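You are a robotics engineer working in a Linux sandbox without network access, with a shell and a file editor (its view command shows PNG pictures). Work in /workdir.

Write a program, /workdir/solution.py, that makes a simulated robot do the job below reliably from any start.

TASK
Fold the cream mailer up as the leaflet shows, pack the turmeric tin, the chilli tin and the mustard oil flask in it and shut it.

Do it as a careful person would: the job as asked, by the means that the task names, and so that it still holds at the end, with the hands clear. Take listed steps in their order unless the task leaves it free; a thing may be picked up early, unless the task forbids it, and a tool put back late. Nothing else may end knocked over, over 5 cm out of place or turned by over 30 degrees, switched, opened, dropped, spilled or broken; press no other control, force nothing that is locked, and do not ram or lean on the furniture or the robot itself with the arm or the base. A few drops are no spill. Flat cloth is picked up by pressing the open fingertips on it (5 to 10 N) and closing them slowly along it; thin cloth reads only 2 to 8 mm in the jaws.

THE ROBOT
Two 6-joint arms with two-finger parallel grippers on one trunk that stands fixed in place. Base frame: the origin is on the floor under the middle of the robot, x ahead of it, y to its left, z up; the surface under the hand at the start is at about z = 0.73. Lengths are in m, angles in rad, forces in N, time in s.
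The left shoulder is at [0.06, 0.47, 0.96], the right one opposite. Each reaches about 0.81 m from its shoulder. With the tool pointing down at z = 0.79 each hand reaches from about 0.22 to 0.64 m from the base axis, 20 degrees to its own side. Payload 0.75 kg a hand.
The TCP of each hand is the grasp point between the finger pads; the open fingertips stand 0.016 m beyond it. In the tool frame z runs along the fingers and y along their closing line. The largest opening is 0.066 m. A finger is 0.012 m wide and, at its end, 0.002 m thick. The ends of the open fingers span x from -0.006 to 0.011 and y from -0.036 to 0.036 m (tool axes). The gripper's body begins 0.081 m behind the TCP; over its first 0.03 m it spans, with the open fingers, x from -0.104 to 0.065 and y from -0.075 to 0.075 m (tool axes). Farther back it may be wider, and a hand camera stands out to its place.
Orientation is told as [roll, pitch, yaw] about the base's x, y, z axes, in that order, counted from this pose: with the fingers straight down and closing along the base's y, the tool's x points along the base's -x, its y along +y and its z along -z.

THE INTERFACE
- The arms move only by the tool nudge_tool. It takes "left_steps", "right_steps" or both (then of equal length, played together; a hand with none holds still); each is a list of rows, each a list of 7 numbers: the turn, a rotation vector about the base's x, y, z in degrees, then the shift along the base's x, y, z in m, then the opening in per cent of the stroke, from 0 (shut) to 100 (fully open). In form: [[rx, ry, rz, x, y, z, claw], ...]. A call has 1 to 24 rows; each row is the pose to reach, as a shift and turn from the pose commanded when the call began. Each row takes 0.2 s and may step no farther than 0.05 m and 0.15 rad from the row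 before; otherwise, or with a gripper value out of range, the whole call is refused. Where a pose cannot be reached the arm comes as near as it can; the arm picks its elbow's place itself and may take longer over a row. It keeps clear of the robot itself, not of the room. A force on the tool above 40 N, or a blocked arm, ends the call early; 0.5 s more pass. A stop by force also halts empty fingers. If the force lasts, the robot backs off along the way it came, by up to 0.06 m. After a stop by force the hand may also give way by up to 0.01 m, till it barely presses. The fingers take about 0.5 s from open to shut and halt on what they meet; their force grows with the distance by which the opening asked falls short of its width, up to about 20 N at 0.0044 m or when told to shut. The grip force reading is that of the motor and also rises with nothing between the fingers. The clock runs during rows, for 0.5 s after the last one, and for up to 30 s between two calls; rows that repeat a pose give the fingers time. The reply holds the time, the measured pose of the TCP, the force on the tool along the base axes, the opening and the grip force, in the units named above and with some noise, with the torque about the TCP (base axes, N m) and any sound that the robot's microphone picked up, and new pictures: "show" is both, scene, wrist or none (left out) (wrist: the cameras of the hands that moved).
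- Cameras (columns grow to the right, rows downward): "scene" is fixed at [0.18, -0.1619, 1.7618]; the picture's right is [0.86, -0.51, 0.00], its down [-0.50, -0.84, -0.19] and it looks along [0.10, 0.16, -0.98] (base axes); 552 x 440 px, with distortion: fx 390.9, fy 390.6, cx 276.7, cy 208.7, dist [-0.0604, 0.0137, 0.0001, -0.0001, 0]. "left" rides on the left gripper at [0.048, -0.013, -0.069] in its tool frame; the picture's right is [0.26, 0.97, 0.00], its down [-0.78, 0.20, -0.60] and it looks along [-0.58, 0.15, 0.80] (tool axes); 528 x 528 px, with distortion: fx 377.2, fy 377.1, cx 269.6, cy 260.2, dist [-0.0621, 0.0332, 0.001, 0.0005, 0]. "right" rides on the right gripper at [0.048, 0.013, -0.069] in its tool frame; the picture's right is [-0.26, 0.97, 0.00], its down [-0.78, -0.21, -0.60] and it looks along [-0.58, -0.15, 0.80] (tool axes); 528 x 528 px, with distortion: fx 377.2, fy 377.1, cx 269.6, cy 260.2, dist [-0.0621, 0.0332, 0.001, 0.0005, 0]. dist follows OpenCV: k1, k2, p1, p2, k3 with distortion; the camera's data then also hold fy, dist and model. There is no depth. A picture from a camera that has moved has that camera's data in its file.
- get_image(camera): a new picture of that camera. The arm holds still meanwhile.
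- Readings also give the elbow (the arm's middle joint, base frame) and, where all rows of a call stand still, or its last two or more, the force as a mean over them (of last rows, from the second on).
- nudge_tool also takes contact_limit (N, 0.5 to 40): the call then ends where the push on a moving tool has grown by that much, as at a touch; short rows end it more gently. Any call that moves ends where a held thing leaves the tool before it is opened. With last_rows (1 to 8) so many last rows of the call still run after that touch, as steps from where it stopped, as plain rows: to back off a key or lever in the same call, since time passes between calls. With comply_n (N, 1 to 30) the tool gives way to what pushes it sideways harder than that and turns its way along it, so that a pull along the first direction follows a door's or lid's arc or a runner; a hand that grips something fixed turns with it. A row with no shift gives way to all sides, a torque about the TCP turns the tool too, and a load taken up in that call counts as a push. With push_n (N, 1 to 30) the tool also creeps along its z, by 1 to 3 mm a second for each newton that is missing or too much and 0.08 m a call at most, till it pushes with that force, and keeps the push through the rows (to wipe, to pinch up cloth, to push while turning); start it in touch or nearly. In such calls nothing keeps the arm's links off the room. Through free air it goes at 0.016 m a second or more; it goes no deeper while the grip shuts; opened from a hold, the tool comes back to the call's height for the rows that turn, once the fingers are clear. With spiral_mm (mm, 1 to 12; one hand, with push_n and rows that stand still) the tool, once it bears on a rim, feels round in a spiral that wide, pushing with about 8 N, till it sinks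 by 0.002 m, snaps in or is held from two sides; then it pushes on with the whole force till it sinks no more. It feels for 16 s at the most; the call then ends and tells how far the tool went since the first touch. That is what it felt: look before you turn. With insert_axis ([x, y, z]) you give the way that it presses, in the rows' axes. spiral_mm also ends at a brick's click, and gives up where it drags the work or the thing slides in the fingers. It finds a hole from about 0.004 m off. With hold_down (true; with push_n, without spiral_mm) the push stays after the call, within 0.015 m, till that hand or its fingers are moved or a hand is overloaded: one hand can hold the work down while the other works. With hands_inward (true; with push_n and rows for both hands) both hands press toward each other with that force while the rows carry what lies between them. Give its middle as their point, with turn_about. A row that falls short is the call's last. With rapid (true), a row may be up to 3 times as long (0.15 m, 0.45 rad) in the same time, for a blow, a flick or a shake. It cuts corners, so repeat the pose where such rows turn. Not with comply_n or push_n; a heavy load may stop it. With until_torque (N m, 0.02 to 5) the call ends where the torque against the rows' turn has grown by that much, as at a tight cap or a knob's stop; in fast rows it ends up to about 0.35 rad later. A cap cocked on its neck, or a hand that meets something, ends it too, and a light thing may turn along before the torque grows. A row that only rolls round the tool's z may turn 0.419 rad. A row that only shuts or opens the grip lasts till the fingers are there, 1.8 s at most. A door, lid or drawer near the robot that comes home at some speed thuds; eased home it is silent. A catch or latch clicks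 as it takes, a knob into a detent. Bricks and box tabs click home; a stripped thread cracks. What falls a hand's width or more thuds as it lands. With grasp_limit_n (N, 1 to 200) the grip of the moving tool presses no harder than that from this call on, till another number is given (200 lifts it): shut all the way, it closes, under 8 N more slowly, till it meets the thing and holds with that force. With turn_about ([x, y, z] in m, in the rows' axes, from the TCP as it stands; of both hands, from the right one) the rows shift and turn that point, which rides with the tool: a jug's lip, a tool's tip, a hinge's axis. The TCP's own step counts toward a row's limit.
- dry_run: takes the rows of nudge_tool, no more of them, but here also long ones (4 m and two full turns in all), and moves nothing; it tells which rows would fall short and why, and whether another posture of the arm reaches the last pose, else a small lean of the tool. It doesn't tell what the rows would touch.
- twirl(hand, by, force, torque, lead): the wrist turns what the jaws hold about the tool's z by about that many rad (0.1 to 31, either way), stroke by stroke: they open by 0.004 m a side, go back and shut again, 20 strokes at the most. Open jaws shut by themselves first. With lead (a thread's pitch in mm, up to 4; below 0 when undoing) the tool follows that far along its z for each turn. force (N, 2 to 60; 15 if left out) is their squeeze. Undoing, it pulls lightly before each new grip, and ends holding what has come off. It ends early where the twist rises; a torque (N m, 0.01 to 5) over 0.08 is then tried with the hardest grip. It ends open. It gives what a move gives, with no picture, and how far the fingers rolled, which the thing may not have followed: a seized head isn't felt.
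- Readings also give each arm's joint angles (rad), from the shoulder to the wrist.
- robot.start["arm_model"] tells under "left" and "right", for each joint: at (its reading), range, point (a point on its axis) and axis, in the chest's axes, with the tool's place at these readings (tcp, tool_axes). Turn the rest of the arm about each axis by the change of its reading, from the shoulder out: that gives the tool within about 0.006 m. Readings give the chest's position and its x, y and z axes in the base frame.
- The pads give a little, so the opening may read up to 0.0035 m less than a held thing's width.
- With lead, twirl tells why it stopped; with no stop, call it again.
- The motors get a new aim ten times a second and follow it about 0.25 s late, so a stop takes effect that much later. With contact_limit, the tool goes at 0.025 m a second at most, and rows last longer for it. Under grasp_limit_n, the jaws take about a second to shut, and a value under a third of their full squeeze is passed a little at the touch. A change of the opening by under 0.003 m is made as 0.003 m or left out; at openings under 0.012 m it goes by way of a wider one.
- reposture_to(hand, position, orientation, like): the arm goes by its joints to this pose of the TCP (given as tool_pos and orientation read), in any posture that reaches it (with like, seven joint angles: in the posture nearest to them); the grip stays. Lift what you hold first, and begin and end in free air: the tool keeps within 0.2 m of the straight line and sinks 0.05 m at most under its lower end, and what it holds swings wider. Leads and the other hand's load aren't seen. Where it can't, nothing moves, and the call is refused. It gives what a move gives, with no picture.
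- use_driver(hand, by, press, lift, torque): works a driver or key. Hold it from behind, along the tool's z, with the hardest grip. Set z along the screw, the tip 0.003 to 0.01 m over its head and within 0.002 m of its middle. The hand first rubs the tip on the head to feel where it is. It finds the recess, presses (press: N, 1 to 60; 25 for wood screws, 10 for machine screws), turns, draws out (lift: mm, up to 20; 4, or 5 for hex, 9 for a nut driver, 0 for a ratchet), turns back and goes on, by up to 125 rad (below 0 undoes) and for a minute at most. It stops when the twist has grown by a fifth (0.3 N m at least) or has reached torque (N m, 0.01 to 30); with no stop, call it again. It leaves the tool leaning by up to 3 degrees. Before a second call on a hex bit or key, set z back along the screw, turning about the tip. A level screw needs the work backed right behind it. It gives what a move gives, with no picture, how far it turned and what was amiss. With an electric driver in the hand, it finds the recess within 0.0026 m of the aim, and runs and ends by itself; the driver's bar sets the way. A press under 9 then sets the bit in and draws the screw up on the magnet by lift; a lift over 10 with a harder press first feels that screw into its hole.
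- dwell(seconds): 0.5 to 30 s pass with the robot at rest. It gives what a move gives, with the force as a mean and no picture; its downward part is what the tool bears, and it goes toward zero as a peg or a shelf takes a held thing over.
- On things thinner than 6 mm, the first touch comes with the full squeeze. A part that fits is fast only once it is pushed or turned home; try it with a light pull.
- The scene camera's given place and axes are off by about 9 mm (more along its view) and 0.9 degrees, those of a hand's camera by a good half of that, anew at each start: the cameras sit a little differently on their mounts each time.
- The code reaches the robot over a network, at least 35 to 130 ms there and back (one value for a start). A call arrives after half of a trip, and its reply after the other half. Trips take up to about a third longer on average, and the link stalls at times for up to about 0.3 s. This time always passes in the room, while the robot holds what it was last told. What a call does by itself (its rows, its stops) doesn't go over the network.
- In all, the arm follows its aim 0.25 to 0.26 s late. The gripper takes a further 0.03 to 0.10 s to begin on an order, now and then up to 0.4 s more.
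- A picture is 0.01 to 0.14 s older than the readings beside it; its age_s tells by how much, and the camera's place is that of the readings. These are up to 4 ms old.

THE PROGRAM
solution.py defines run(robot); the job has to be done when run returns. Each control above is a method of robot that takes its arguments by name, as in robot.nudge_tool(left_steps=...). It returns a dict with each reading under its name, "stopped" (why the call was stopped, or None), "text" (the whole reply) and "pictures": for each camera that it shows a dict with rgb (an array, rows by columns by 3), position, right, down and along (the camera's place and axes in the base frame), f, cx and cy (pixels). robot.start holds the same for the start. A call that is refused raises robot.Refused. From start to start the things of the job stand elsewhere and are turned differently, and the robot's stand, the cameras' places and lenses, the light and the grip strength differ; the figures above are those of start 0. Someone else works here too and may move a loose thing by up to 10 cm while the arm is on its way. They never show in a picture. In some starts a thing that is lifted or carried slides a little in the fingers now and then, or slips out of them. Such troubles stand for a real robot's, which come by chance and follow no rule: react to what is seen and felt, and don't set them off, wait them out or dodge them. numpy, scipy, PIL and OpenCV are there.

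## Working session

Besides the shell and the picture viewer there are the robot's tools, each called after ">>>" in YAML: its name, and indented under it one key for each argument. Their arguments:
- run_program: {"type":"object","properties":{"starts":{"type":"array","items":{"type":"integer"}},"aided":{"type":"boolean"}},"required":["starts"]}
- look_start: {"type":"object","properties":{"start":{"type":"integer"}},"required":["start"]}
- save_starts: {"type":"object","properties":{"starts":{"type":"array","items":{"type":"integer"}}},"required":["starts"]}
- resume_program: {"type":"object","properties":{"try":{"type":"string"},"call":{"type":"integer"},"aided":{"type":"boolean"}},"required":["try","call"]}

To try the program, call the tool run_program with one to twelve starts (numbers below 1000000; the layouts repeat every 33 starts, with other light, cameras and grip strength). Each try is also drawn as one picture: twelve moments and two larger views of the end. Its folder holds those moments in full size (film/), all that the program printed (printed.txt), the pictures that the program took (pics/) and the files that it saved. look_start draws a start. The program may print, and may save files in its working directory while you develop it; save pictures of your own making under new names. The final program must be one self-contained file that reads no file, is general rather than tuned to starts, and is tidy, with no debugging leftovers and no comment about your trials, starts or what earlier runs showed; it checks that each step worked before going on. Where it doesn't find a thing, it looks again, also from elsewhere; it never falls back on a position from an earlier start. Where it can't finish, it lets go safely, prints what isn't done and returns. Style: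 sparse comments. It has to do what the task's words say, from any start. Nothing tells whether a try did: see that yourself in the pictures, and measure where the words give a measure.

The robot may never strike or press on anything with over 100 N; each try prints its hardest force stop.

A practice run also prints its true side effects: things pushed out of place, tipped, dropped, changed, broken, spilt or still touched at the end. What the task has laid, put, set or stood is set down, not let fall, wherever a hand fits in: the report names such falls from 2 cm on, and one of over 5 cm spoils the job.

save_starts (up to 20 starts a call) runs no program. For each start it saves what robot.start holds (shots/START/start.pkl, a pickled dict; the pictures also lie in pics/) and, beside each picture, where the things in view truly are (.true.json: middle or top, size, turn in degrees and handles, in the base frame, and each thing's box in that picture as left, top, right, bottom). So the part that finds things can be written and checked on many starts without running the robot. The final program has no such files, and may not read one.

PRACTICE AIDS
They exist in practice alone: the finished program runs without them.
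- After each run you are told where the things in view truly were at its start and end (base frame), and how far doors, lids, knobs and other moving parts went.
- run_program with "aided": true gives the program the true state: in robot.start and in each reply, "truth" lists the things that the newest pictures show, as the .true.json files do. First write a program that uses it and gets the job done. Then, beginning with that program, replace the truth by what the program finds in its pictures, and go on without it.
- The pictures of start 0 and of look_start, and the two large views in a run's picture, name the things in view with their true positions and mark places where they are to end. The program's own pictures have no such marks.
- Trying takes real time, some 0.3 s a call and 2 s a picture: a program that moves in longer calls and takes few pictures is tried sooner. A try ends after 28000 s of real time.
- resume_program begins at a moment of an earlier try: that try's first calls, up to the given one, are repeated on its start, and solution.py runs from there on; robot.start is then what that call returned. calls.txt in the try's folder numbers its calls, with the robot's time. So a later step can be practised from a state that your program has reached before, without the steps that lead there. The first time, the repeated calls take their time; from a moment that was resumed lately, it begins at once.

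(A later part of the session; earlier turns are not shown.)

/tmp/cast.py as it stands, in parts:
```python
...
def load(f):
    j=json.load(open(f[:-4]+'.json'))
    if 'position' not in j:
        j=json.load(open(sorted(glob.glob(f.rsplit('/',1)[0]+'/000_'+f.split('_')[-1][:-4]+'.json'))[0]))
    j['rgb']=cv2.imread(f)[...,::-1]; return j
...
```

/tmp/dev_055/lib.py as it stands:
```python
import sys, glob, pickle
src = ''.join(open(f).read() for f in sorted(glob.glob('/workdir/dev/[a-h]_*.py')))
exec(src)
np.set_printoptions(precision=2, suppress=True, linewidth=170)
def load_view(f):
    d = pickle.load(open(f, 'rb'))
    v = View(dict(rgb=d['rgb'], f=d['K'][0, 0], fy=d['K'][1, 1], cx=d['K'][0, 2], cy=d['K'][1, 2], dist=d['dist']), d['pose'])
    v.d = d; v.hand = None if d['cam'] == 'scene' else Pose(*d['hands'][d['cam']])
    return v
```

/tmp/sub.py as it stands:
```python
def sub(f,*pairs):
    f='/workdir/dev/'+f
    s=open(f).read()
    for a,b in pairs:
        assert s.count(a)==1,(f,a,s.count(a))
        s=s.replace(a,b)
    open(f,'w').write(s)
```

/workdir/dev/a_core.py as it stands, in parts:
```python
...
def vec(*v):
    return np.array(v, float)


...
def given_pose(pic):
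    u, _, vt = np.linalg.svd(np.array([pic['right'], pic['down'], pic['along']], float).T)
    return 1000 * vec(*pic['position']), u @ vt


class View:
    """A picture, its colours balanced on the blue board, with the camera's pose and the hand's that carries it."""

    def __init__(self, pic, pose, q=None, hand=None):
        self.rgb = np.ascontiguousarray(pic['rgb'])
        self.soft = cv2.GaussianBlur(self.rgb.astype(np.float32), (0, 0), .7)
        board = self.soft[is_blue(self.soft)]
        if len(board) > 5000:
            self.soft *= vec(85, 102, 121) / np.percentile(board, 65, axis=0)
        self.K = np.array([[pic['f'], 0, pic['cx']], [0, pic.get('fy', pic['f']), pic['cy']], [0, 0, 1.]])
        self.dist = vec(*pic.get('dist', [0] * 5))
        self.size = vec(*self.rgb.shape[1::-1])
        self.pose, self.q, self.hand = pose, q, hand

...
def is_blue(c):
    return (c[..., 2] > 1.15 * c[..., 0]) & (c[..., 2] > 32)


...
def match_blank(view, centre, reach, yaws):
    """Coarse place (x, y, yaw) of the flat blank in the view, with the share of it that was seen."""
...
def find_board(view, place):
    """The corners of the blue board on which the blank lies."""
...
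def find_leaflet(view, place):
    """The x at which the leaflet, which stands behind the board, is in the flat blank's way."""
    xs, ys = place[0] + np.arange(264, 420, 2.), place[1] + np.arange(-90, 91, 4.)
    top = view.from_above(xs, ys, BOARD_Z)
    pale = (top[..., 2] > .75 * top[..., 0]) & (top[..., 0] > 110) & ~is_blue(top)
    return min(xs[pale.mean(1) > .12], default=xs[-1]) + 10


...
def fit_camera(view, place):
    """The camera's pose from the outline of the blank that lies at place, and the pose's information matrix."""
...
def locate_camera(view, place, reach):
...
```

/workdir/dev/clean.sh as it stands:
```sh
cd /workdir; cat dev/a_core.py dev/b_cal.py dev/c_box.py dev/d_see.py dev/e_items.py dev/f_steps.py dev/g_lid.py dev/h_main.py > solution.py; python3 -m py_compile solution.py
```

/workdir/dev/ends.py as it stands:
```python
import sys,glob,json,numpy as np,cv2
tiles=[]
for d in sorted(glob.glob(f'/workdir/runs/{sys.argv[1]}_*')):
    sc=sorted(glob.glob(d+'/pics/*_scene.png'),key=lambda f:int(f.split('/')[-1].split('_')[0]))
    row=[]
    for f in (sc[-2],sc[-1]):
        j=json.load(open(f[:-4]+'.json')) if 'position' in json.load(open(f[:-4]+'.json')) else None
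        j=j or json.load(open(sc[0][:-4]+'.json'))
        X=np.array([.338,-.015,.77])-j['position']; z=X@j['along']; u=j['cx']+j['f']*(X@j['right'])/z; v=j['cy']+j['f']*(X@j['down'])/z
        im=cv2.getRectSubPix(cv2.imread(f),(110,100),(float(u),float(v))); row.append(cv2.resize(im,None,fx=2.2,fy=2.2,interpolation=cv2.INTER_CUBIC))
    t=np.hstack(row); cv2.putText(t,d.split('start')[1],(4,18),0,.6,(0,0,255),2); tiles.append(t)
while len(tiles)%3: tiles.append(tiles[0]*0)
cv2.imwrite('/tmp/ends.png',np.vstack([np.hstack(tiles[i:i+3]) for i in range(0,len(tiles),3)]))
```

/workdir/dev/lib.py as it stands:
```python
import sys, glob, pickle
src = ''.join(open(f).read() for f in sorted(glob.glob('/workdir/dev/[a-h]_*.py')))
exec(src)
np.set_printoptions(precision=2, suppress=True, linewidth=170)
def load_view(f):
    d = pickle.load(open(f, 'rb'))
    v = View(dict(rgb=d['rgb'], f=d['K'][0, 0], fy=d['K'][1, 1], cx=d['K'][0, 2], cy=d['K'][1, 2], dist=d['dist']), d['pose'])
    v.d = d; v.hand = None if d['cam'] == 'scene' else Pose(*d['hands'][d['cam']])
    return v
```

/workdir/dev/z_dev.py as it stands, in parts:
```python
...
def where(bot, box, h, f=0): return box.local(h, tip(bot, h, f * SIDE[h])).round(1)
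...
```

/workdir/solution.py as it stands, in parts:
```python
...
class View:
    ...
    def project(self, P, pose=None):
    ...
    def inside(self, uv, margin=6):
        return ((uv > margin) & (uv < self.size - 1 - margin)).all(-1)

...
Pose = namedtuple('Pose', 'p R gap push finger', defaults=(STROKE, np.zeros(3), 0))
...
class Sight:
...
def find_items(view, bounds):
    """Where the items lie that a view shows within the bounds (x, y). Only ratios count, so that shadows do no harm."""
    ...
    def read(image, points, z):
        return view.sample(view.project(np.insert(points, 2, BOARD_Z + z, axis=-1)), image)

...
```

View /tmp/v.png

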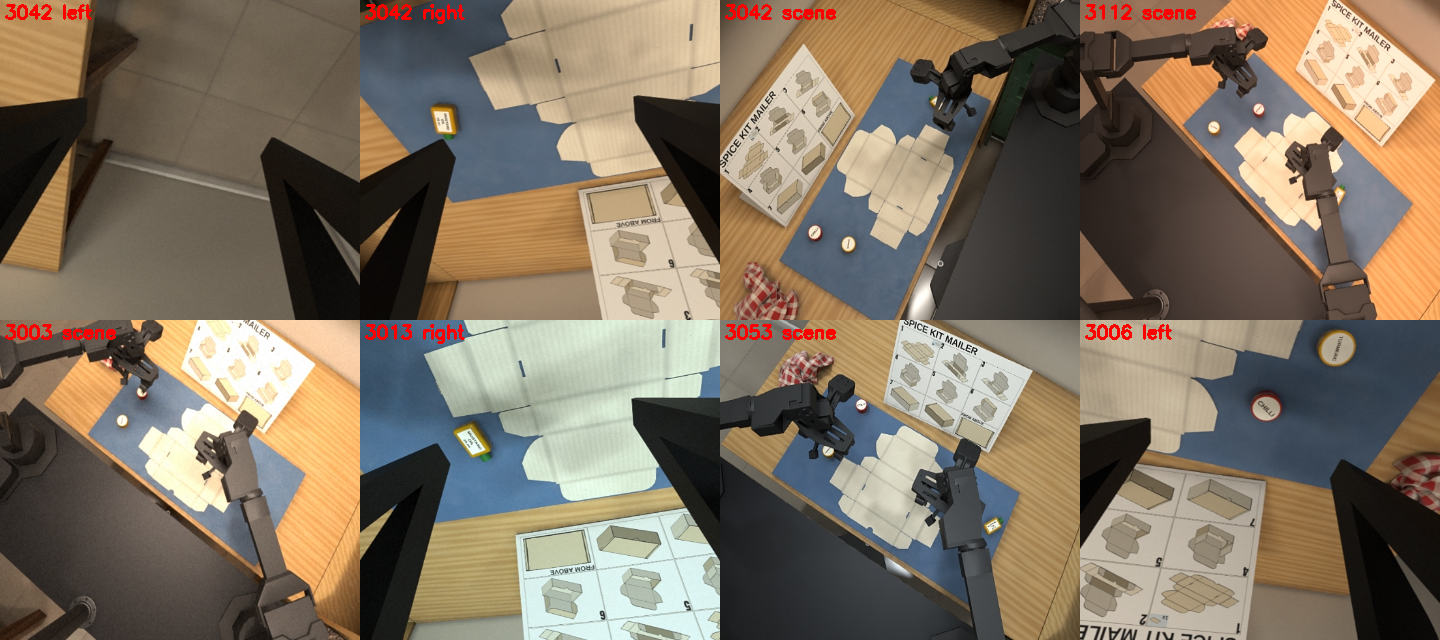

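```bash
cd /workdir && cat /tmp/sub.py; python3 - <<'E'
exec(open('/tmp/sub.py').read())
sub('a_core.py',
("""        self.soft = cv2.GaussianBlur(self.rgb.astype(np.float32), (0, 0), .7)
        board = self.soft[is_blue(self.soft)]
        if len(board) > 5000:
            self.soft *= vec(85, 102, 121) / np.percentile(board, 65, axis=0)
""","""        self.soft = balanced(cv2.GaussianBlur(self.rgb.astype(np.float32), (0, 0), .7))
"""),
("""class View:
""","""def balanced(image):
    \"\"\"Undo exposure and colour cast by the board, which is the bluest large thing in view.\"\"\"
    lit = image[image[..., 2] > 45]
    blueness = lit[:, 2] / (lit[:, 0] + 1)
    if len(lit) < 5000:
        return image
    board = lit[blueness > .87 * np.sort(blueness)[-4000]]
    clipped = np.clip((image - 245) / 8, 0, 1)
    image = image * (vec(85, 102, 121) / np.percentile(board, 65, axis=0)).astype(np.float32)
    return image + clipped * (image.max(-1, keepdims=True) - image)


class View:
"""))
E
sh dev/clean.sh; cat > /tmp/cast3.py <<'E'
import sys,glob,json,pickle,importlib.util,numpy as np,cv2
from collections import Counter
def mod(p):
    s=importlib.util.spec_from_file_location('m',p); m=importlib.util.module_from_spec(s); s.loader.exec_module(m); return m
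S=mod(sys.argv[1]); casts=eval(sys.argv[2]); every=int(sys.argv[3]) if len(sys.argv)>3 else 1
for cast in casts:
  st_=Counter(); bad=[]; boards=[]; leaf=[]
  for d in sorted(glob.glob('/workdir/shots/*'))[::every]:
    st=pickle.load(open(d+'/start.pkl','rb')); n=int(d.split('/')[-1])
    tr={f.split('_')[-1].split('.')[0]:json.load(open(f)) for f in glob.glob(d+'/pics/*.true.json')}
    tr={k:{t['name']:t for t in (x if isinstance(x,list) else x.get('things',x.get('truth',[])))} for k,x in tr.items()}
    allt={k:t for x in tr.values() for k,t in x.items()}
    c=1000*np.array(allt['cream mailer'].get('centre',allt['cream mailer'].get('middle')))
    for cam,p in st['pictures'].items():
        if (n,cam)==(3042,'left'): continue
        p=dict(p); p['rgb']=np.clip(p['rgb']*np.array(cast),0,255).astype(np.uint8)
        v=S.View(p,S.given_pose(p)); kind='scene' if cam=='scene' else 'hand'
        place=S.vec(c[0],c[1],0)
        seen=S.locate_camera(v,place,60)
        st_[kind,'blank' if seen else 'noblank']+=1
        if not seen: bad.append((n,cam)); continue
        v.pose=seen[0]
        if cam!='scene': v.hand=1
        got=S.find_items(v,((180,c[0]+290),(c[1]-520,c[1]+520)))
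        for it in S.ITEMS:
            t=allt.get(it.name)
            if t is None: continue
            e=np.linalg.norm(got[it].centre-1000*np.array(t.get('centre',t.get('middle')))[:2]) if it in got else None
            if e is not None: st_[kind,'item' if e<14 else 'FALSE']+=1
            if e is not None and e>=14: bad.append((n,cam,it.name,round(e)))
  print(cast,sorted(st_.items()),bad[:14],flush=True)
E
(python3 /tmp/cast3.py dev/good_076.py "[(1,1,1)]" > /tmp/o1.txt 2>&1 &  python3 /tmp/cast3.py solution.py "[(1,1,1)]" > /tmp/o2.txt 2>&1; wait); echo old; cat /tmp/o1.txt; echo new; cat /tmp/o2.txt
```

```text
def sub(f,*pairs):
    f='/workdir/dev/'+f
    s=open(f).read()
    for a,b in pairs:
        assert s.count(a)==1,(f,a,s.count(a))
        s=s.replace(a,b)
    open(f,'w').write(s)
old
(1, 1, 1) [(('hand', 'blank'), 291), (('hand', 'item'), 355), (('hand', 'noblank'), 14), (('scene', 'FALSE'), 2), (('scene', 'blank'), 152), (('scene', 'item'), 200), (('scene', 'noblank'), 1)] [(15, 'scene', 'chilli tin', 322), (22, 'left'), (3, 'right'), (3008, 'right'), (3012, 'scene', 'chilli tin', 184), (3025, 'left'), (3041, 'right'), (3045, 'left'), (3046, 'left'), (3058, 'left'), (3091, 'left'), (3100, 'left'), (3105, 'right'), (3112, 'scene')]
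new
(1, 1, 1) [(('hand', 'blank'), 291), (('hand', 'item'), 352), (('hand', 'noblank'), 14), (('scene', 'FALSE'), 1), (('scene', 'blank'), 153), (('scene', 'item'), 199)] [(15, 'scene', 'chilli tin', 322), (22, 'left'), (3, 'right'), (3008, 'right'), (3025, 'left'), (3041, 'right'), (3045, 'left'), (3046, 'left'), (3058, 'left'), (3091, 'left'), (3100, 'left'), (3105, 'right'), (5, 'right'), (8, 'right')]
```

```bash
cd /workdir && C="[(1,1,1),(1.3,1.05,.92),(.85,1,1.15),(1.3,1.3,1.3),(.65,.65,.65)]"; (python3 /tmp/cast3.py dev/good_076.py "$C" 3 > /tmp/o1.txt 2>&1 &  python3 /tmp/cast3.py solution.py "$C" 3 > /tmp/o2.txt 2>&1; wait); echo old; cut -c1-330 /tmp/o1.txt; echo new; cut -c1-400 /tmp/o2.txt; cat dev/lib.py | grep -n -A12 "def load_view"; ls -d runs/*/views | wc -l; ls -d runs/07*/views | head -30 | tr '\n' ' '
```

```text
old
(1, 1, 1) [(('hand', 'blank'), 98), (('hand', 'item'), 119), (('hand', 'noblank'), 4), (('scene', 'blank'), 50), (('scene', 'item'), 67), (('scene', 'noblank'), 1)] [(22, 'left'), (3008, 'right'), (3041, 'right'), (3100, 'left'), (3112, 'scene')]
(1.3, 1.05, 0.92) [(('hand', 'blank'), 6), (('hand', 'item'), 7), (('hand', 'noblank'), 96), (('scene', 'blank'), 4), (('scene', 'item'), 3), (('scene', 'noblank'), 47)] [(0, 'scene'), (0, 'right'), (0, 'left'), (11, 'left'), (14, 'scene'), (14, 'right'), (14, 'left'), (17, 'scene'), (17, 'right'), (17, 'left'), (2, 'scene'), (2
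(0.85, 1, 1.15) [(('hand', 'blank'), 76), (('hand', 'item'), 93), (('hand', 'noblank'), 26), (('scene', 'blank'), 23), (('scene', 'item'), 28), (('scene', 'noblank'), 28)] [(0, 'scene'), (11, 'scene'), (11, 'right'), (11, 'left'), (14, 'scene'), (17, 'right'), (22, 'scene'), (22, 'left'), (25, 'scene'), (25, 'right'), (28, 'scen
(1.3, 1.3, 1.3) [(('hand', 'blank'), 95), (('hand', 'item'), 112), (('hand', 'noblank'), 7), (('scene', 'blank'), 46), (('scene', 'item'), 69), (('scene', 'noblank'), 5)] [(14, 'left'), (22, 'scene'), (22, 'left'), (3008, 'right'), (3026, 'right'), (3041, 'right'), (3050, 'scene'), (3068, 'left'), (3100, 'scene'), (3100, 'left')
(0.65, 0.65, 0.65) [(('hand', 'blank'), 98), (('hand', 'item'), 119), (('hand', 'noblank'), 4), (('scene', 'blank'), 50), (('scene', 'item'), 67), (('scene', 'noblank'), 1)] [(22, 'left'), (3008, 'right'), (3041, 'right'), (3100, 'left'), (3112, 'scene')]
new
(1, 1, 1) [(('hand', 'blank'), 98), (('hand', 'item'), 117), (('hand', 'noblank'), 4), (('scene', 'blank'), 51), (('scene', 'item'), 69)] [(22, 'left'), (3008, 'right'), (3041, 'right'), (3100, 'left')]
(1.3, 1.05, 0.92) [(('hand', 'blank'), 98), (('hand', 'item'), 110), (('hand', 'noblank'), 4), (('scene', 'blank'), 51), (('scene', 'item'), 37)] [(22, 'left'), (3008, 'right'), (3041, 'right'), (3100, 'left')]
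(0.85, 1, 1.15) [(('hand', 'blank'), 98), (('hand', 'item'), 119), (('hand', 'noblank'), 4), (('scene', 'blank'), 51), (('scene', 'item'), 72)] [(22, 'left'), (3008, 'right'), (3041, 'right'), (3100, 'left')]
(1.3, 1.3, 1.3) [(('hand', 'blank'), 98), (('hand', 'item'), 114), (('hand', 'noblank'), 4), (('scene', 'blank'), 51), (('scene', 'item'), 74)] [(22, 'left'), (3008, 'right'), (3041, 'right'), (3100, 'left')]
(0.65, 0.65, 0.65) [(('hand', 'blank'), 98), (('hand', 'item'), 119), (('hand', 'noblank'), 4), (('scene', 'blank'), 51), (('scene', 'item'), 69)] [(22, 'left'), (3008, 'right'), (3041, 'right'), (3100, 'left')]
5:def load_view(f):
6-    d = pickle.load(open(f, 'rb'))
7-    v = View(dict(rgb=d['rgb'], f=d['K'][0, 0], fy=d['K'][1, 1], cx=d['K'][0, 2], cy=d['K'][1, 2], dist=d['dist']), d['pose'])
8-    v.d = d; v.hand = None if d['cam'] == 'scene' else Pose(*d['hands'][d['cam']])
9-    return v
103
runs/070_start108/views runs/070_start114/views runs/070_start130/views runs/070_start154/views runs/071_start154/views runs/072_start166/views runs/072_start169/views runs/072_start171/views runs/072_start172/views runs/072_start173/views runs/072_start176/views runs/072_start177/views runs/072_start178/views runs/073_start204/views runs/073_start214/views runs/073_start215/views runs/073_start216/views runs/073_start217/views runs/073_start218/views runs/073_start219/views runs/073_start221/views runs/073_start222/views runs/073_start223/views runs/075_start397/views runs/075_start402/views runs/075_start403/views runs/075_start404/views runs/075_start405/views runs/075_start408/views runs/075_start409/views 
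```

```bash
cd /workdir && cat > /tmp/cast4.py <<'E'
import sys,glob,os,pickle,importlib.util,numpy as np,cv2
from collections import Counter
def mod(p):
    s=importlib.util.spec_from_file_location('m',p); m=importlib.util.module_from_spec(s); s.loader.exec_module(m); return m
S=mod(sys.argv[1]); casts=eval(sys.argv[2]); every=int(sys.argv[3])
fs=[f for r in sorted(glob.glob('/workdir/runs/07[23]_*')) for f in sorted(glob.glob(r+'/views/*.pkl')) if int(os.path.basename(f)[:3])>=35][::every]
def load(f,cast):
    d=pickle.load(open(f,'rb'))
    v=S.View(dict(rgb=np.clip(d['rgb']*np.array(cast),0,255).astype(np.uint8),f=d['K'][0,0],fy=d['K'][1,1],cx=d['K'][0,2],cy=d['K'][1,2],dist=d['dist']),d['pose'])
    v.d=d; v.hand=None if d['cam']=='scene' else S.Pose(*d['hands'][d['cam']]); return v
if __name__=='__main__':
 for cast in casts:
  st=Counter(); ims=[]
  for f in fs:
    v=load(f,cast); place=pickle.load(open(f.split('/views')[0]+'/ck_37.pkl','rb'))[1]['place']
    got=S.find_items(v,((180,place[0]+290),(place[1]-520,place[1]+520))); kind='scene' if v.hand is None else 'hand'
    for it in S.ITEMS:
        t=v.d['truth'].get(it.name); g=got.get(it)
        if t is None:
            st[kind,'unlisted']+=g is not None; continue
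        c=1000*np.array(t['centre']); uv=v.project(c+[0,0,12])
        if g is None:
            if v.inside(uv,45):
                st[kind,'miss',it.name[0]]+=1
                if kind=='scene': ims.append(cv2.resize(cv2.getRectSubPix(np.clip(v.soft,0,255).astype(np.uint8),(36,36),tuple(map(float,uv))),(108,108),interpolation=cv2.INTER_NEAREST))
            continue
        st[kind,'ok' if np.linalg.norm(g.centre-c[:2])<14 else 'FAR']+=1
  print(cast,len(fs),sorted(st.items()),flush=True)
  ims=ims[:39]
  while len(ims)%13 or not ims: ims.append(np.zeros((108,108,3),np.uint8))
  if 'solution' in sys.argv[1]: cv2.imwrite('/tmp/v.png',np.vstack([np.hstack(ims[i:i+13]) for i in range(0,len(ims),13)])[...,::-1])
E
(python3 /tmp/cast4.py dev/good_076.py "[(1,1,1)]" 2 > /tmp/o1.txt 2>&1 &  python3 /tmp/cast4.py solution.py "[(1,1,1),(1.3,1.05,.92)]" 2 > /tmp/o2.txt 2>&1; wait); echo old; cat /tmp/o1.txt; echo new; cat /tmp/o2.txt
```

```text
old
(1, 1, 1) 533 [(('hand', 'miss', 'c'), 31), (('hand', 'miss', 'm'), 41), (('hand', 'miss', 't'), 18), (('hand', 'ok'), 335), (('hand', 'unlisted'), 0), (('scene', 'miss', 'c'), 18), (('scene', 'miss', 'm'), 92), (('scene', 'miss', 't'), 86), (('scene', 'ok'), 250), (('scene', 'unlisted'), 0)]
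new
(1, 1, 1) 533 [(('hand', 'miss', 'c'), 31), (('hand', 'miss', 'm'), 41), (('hand', 'miss', 't'), 19), (('hand', 'ok'), 334), (('hand', 'unlisted'), 0), (('scene', 'miss', 'c'), 17), (('scene', 'miss', 'm'), 92), (('scene', 'miss', 't'), 92), (('scene', 'ok'), 245), (('scene', 'unlisted'), 0)]
(1.3, 1.05, 0.92) 533 [(('hand', 'miss', 'c'), 38), (('hand', 'miss', 'm'), 41), (('hand', 'miss', 't'), 18), (('hand', 'ok'), 328), (('hand', 'unlisted'), 0), (('scene', 'miss', 'c'), 87), (('scene', 'miss', 'm'), 112), (('scene', 'miss', 't'), 96), (('scene', 'ok'), 151), (('scene', 'unlisted'), 0)]
```

View /tmp/v.png

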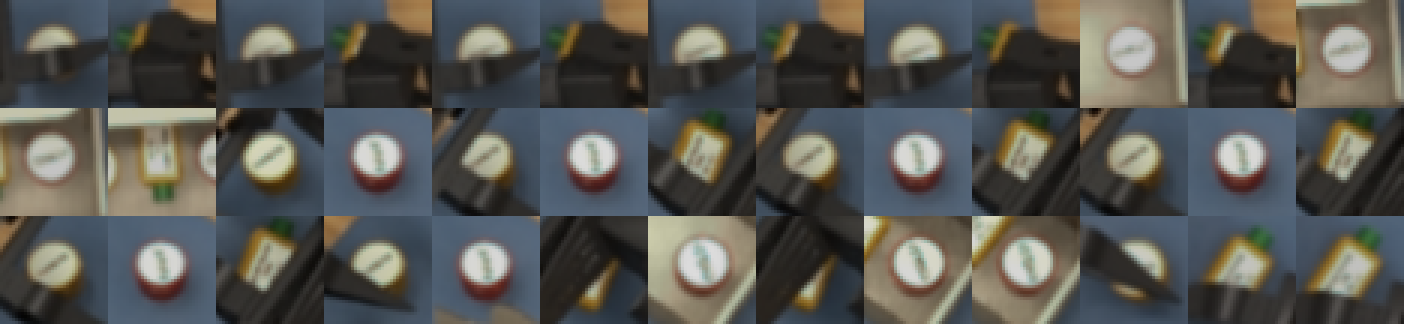

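```bash
cd /workdir && python3 - <<'E'
s=open('solution.py').read()
a=s.index('def balanced'); b=s.index('class View:')
new='''def balanced(rgb):
    """Undo exposure and colour cast by the board, which is the bluest large thing in view."""
    soft = cv2.GaussianBlur(rgb, (0, 0), .7)
    lit = soft[soft[..., 2] > 45]
    if len(lit) < 5000:
        return soft
    blueness = lit[:, 2] / (lit[:, 0] + 1)
    board = lit[blueness > .87 * np.sort(blueness)[-4000]]
    image = rgb * (vec(85, 102, 121) / np.percentile(board, 65, axis=0)).astype(np.float32)
    return cv2.GaussianBlur(np.where(rgb > 252, image.max(-1, keepdims=True), image), (0, 0), .7)


'''
t=s[:a]+new+s[b:]
t=t.replace("balanced(cv2.GaussianBlur(self.rgb.astype(np.float32), (0, 0), .7))","balanced(self.rgb.astype(np.float32))")
open('/tmp/vb.py','w').write(t)
open('/tmp/va.py','w').write(t.replace("rgb > 252","rgb > 300"))
E
(python3 /tmp/cast4.py /tmp/va.py "[(1,1,1),(1.3,1.05,.92)]" 2 > /tmp/o1.txt 2>&1 &  python3 /tmp/cast4.py /tmp/vb.py "[(1,1,1),(1.3,1.05,.92)]" 2 > /tmp/o2.txt 2>&1; wait); echo no recovery; cat /tmp/o1.txt; echo before blur; cat /tmp/o2.txt
```

```text
no recovery
(1, 1, 1) 533 [(('hand', 'miss', 'c'), 31), (('hand', 'miss', 'm'), 41), (('hand', 'miss', 't'), 18), (('hand', 'ok'), 335), (('hand', 'unlisted'), 0), (('scene', 'miss', 'c'), 18), (('scene', 'miss', 'm'), 92), (('scene', 'miss', 't'), 86), (('scene', 'ok'), 250), (('scene', 'unlisted'), 0)]
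(1.3, 1.05, 0.92) 533 [(('hand', 'miss', 'c'), 77), (('hand', 'miss', 'm'), 41), (('hand', 'miss', 't'), 18), (('hand', 'ok'), 289), (('hand', 'unlisted'), 0), (('scene', 'miss', 'c'), 124), (('scene', 'miss', 'm'), 114), (('scene', 'miss', 't'), 99), (('scene', 'ok'), 109), (('scene', 'unlisted'), 0)]
before blur
(1, 1, 1) 533 [(('hand', 'miss', 'c'), 31), (('hand', 'miss', 'm'), 41), (('hand', 'miss', 't'), 18), (('hand', 'ok'), 335), (('hand', 'unlisted'), 0), (('scene', 'miss', 'c'), 18), (('scene', 'miss', 'm'), 93), (('scene', 'miss', 't'), 90), (('scene', 'ok'), 245), (('scene', 'unlisted'), 0)]
(1.3, 1.05, 0.92) 533 [(('hand', 'miss', 'c'), 35), (('hand', 'miss', 'm'), 41), (('hand', 'miss', 't'), 18), (('hand', 'ok'), 331), (('hand', 'unlisted'), 0), (('scene', 'miss', 'c'), 33), (('scene', 'miss', 'm'), 104), (('scene', 'miss', 't'), 98), (('scene', 'ok'), 211), (('scene', 'unlisted'), 0)]
```

```bash
cd /workdir && python3 - <<'E'
t=open('/tmp/vb.py').read(); s=open('dev/a_core.py').read()
s=s[:s.index('def balanced')]+t[t.index('def balanced'):t.index('class View:')]+s[s.index('class View:'):]
s=s.replace("balanced(cv2.GaussianBlur(self.rgb.astype(np.float32), (0, 0), .7))","balanced(self.rgb.astype(np.float32))")
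open('dev/a_core.py','w').write(s)
E
sh dev/clean.sh; cmp solution.py /tmp/vb.py && echo same; cat > /tmp/cast5.py <<'E'
import sys,glob,json,importlib.util,numpy as np,cv2
def mod(p):
    s=importlib.util.spec_from_file_location('m',p); m=importlib.util.module_from_spec(s); s.loader.exec_module(m); return m
S=mod('solution.py'); O=mod('dev/good_076.py')
def one(M,f,cast):
    p=json.load(open(f.rsplit('/',1)[0]+'/000_scene.json')); p['rgb']=np.clip(cv2.imread(f)[...,::-1]*np.array(cast),0,255).astype(np.uint8)
    v=M.View(p,M.given_pose(p)); sc,pl=M.match_blank(v,M.vec(350,-50),210,np.arange(-30,31,4)); seen=M.fit_camera(v,pl)
    if seen is None: return None
    v.pose=seen[0]; b=M.find_board(v,pl)-pl[:2]
    return np.r_[round(sc,2),M.find_leaflet(v,pl)-pl[0],b.min(0),b.max(0)]
for f in sorted(glob.glob('runs/07[67]_*/pics/003_scene.png')):
    r=[one(O,f,(1,1,1))]+[one(S,f,c) for c in ((1,1,1),(1.3,1.05,.92),(1.5,1.3,1.15),(.85,1,1.15),(.65,.65,.65))]
    ok=np.array([x for x in r if x is not None])
    print(f[14:18],'leaflet',[None if x is None else int(x[1]) for x in r],'score min',ok[:,0].min(),'board spread',np.ptp(ok[:,2:],axis=0).round().tolist())
E
python3 /tmp/cast5.py
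```

```text
same
1001 leaflet [312, 312, 312, 310, 312, 314] score min 0.59 board spread [0.0, 1.0, 1.0, 2.0]
1006 leaflet [316, 318, 316, 316, 316, 318] score min 0.65 board spread [1.0, 2.0, 1.0, 2.0]
1009 leaflet [298, 298, 298, 296, 298, 298] score min 0.69 board spread [1.0, 2.0, 1.0, 1.0]
1012 leaflet [320, 322, 320, 322, 320, 320] score min 0.49 board spread [5.0, 4.0, 2.0, 3.0]
1015 leaflet [316, 316, 314, 320, 316, 316] score min 0.66 board spread [1.0, 1.0, 0.0, 1.0]
1017 leaflet [300, 300, 298, 298, 300, 300] score min 0.74 board spread [0.0, 2.0, 1.0, 1.0]
1020 leaflet [320, 320, 318, 318, 320, 320] score min 0.71 board spread [0.0, 1.0, 0.0, 1.0]
1023 leaflet [296, 296, 294, 296, 296, 296] score min 0.69 board spread [1.0, 0.0, 1.0, 0.0]
1026 leaflet [302, 302, 300, 300, 302, 302] score min 0.68 board spread [0.0, 2.0, 1.0, 2.0]
1029 leaflet [294, 294, 294, 292, 294, 294] score min 0.73 board spread [0.0, 1.0, 1.0, 1.0]
1031 leaflet [298, 298, 298, 296, 298, 298] score min 0.72 board spread [1.0, 2.0, 1.0, 2.0]
1034 leaflet [312, 312, 312, 310, 312, 312] score min 0.61 board spread [0.0, 1.0, 0.0, 1.0]
1981 leaflet [320, 320, 318, 318, 320, 320] score min 0.77 board spread [0.0, 1.0, 1.0, 1.0]
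1984 leaflet [300, 300, 300, 302, 300, 300] score min 0.62 board spread [2.0, 1.0, 1.0, 1.0]
1987 leaflet [330, 330, 330, 330, 330, 330] score min 0.75 board spread [1.0, 1.0, 1.0, 1.0]
1989 leaflet [278, 278, 278, 278, 278, 278] score min 0.71 board spread [1.0, 1.0, 1.0, 2.0]
1992 leaflet [334, 334, 334, 332, 334, 334] score min 0.67 board spread [1.0, 1.0, 1.0, 1.0]
1993 leaflet [322, 322, 320, 322, 322, 322] score min 0.68 board spread [1.0, 1.0, 1.0, 1.0]
1995 leaflet [286, 286, 286, 284, 286, 286] score min 0.7 board spread [1.0, 1.0, 1.0, 2.0]
1997 leaflet [302, 302, 302, 300, 302, 302] score min 0.77 board spread [1.0, 2.0, 1.0, 1.0]
1998 leaflet [296, 296, 300, 296, 294, 296] score min 0.73 board spread [1.0, 2.0, 1.0, 1.0]
2000 leaflet [302, 304, 316, 306, None, 302] score min 0.49 board spread [2.0, 7.0, 1.0, 5.0]
2001 leaflet [None, 306, 306, 304, 306, 306] score min 0.7 board spread [0.0, 1.0, 0.0, 1.0]
```

```bash
cd /workdir && python3 - <<'E'
import cv2,numpy as np,solution as S
im=cv2.imread('runs/077_start2000/pics/003_scene.png')[...,::-1]
out=[]
for c in ((1,1,1),(.85,1,1.15)):
    r=np.clip(im*np.array(c),0,255).astype(np.uint8).astype(np.float32)
    soft=cv2.GaussianBlur(r,(0,0),.7); bl=soft[...,2]/(soft[...,0]+1)*(soft[...,2]>45); lv=np.sort(bl.ravel())[-4000]; m=bl>.87*lv
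    b=np.clip(S.balanced(r),0,255); print(c,lv,m.sum(),np.percentile(soft[m],65,axis=0), 'clipped',(r>252).mean((0,1)))
    o=b.copy(); o[m]=o[m]*.5+[0,120,0]; 
    out+=[b,o] if c[0]<1 else [r]
cv2.imwrite('/tmp/v.png',cv2.resize(np.hstack(out).astype(np.uint8)[...,::-1],None,fx=.8,fy=.8))
E
```

```text
(1, 1, 1) 1.2935575 26307 [133.32066 149.89359 168.83905] clipped [0.18740119 0.1031497  0.00242507]
(0.85, 1, 1.15) 1.7513546 26295 [112.89691 149.89055 193.80696] clipped [0.         0.1031497  0.11023139]
```

View /tmp/v.png

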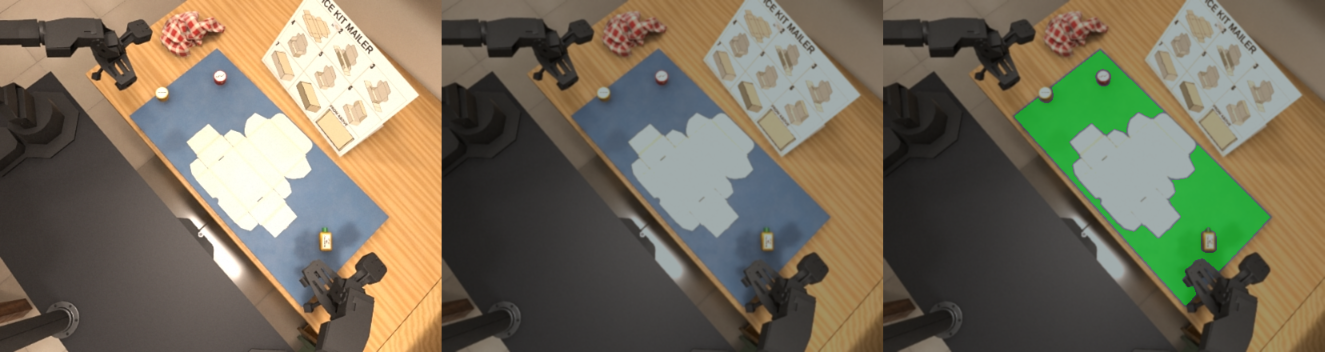

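```bash
cd /workdir && python3 dev/unused.py; python3 dev/ends.py 077 && python3 -c "
import cv2; im=cv2.imread('/tmp/ends.png'); cv2.imwrite('/tmp/ends.png',cv2.resize(im,None,fx=.75,fy=.75,interpolation=cv2.INTER_AREA))"
```

```text
lines 1729 longest 141
```

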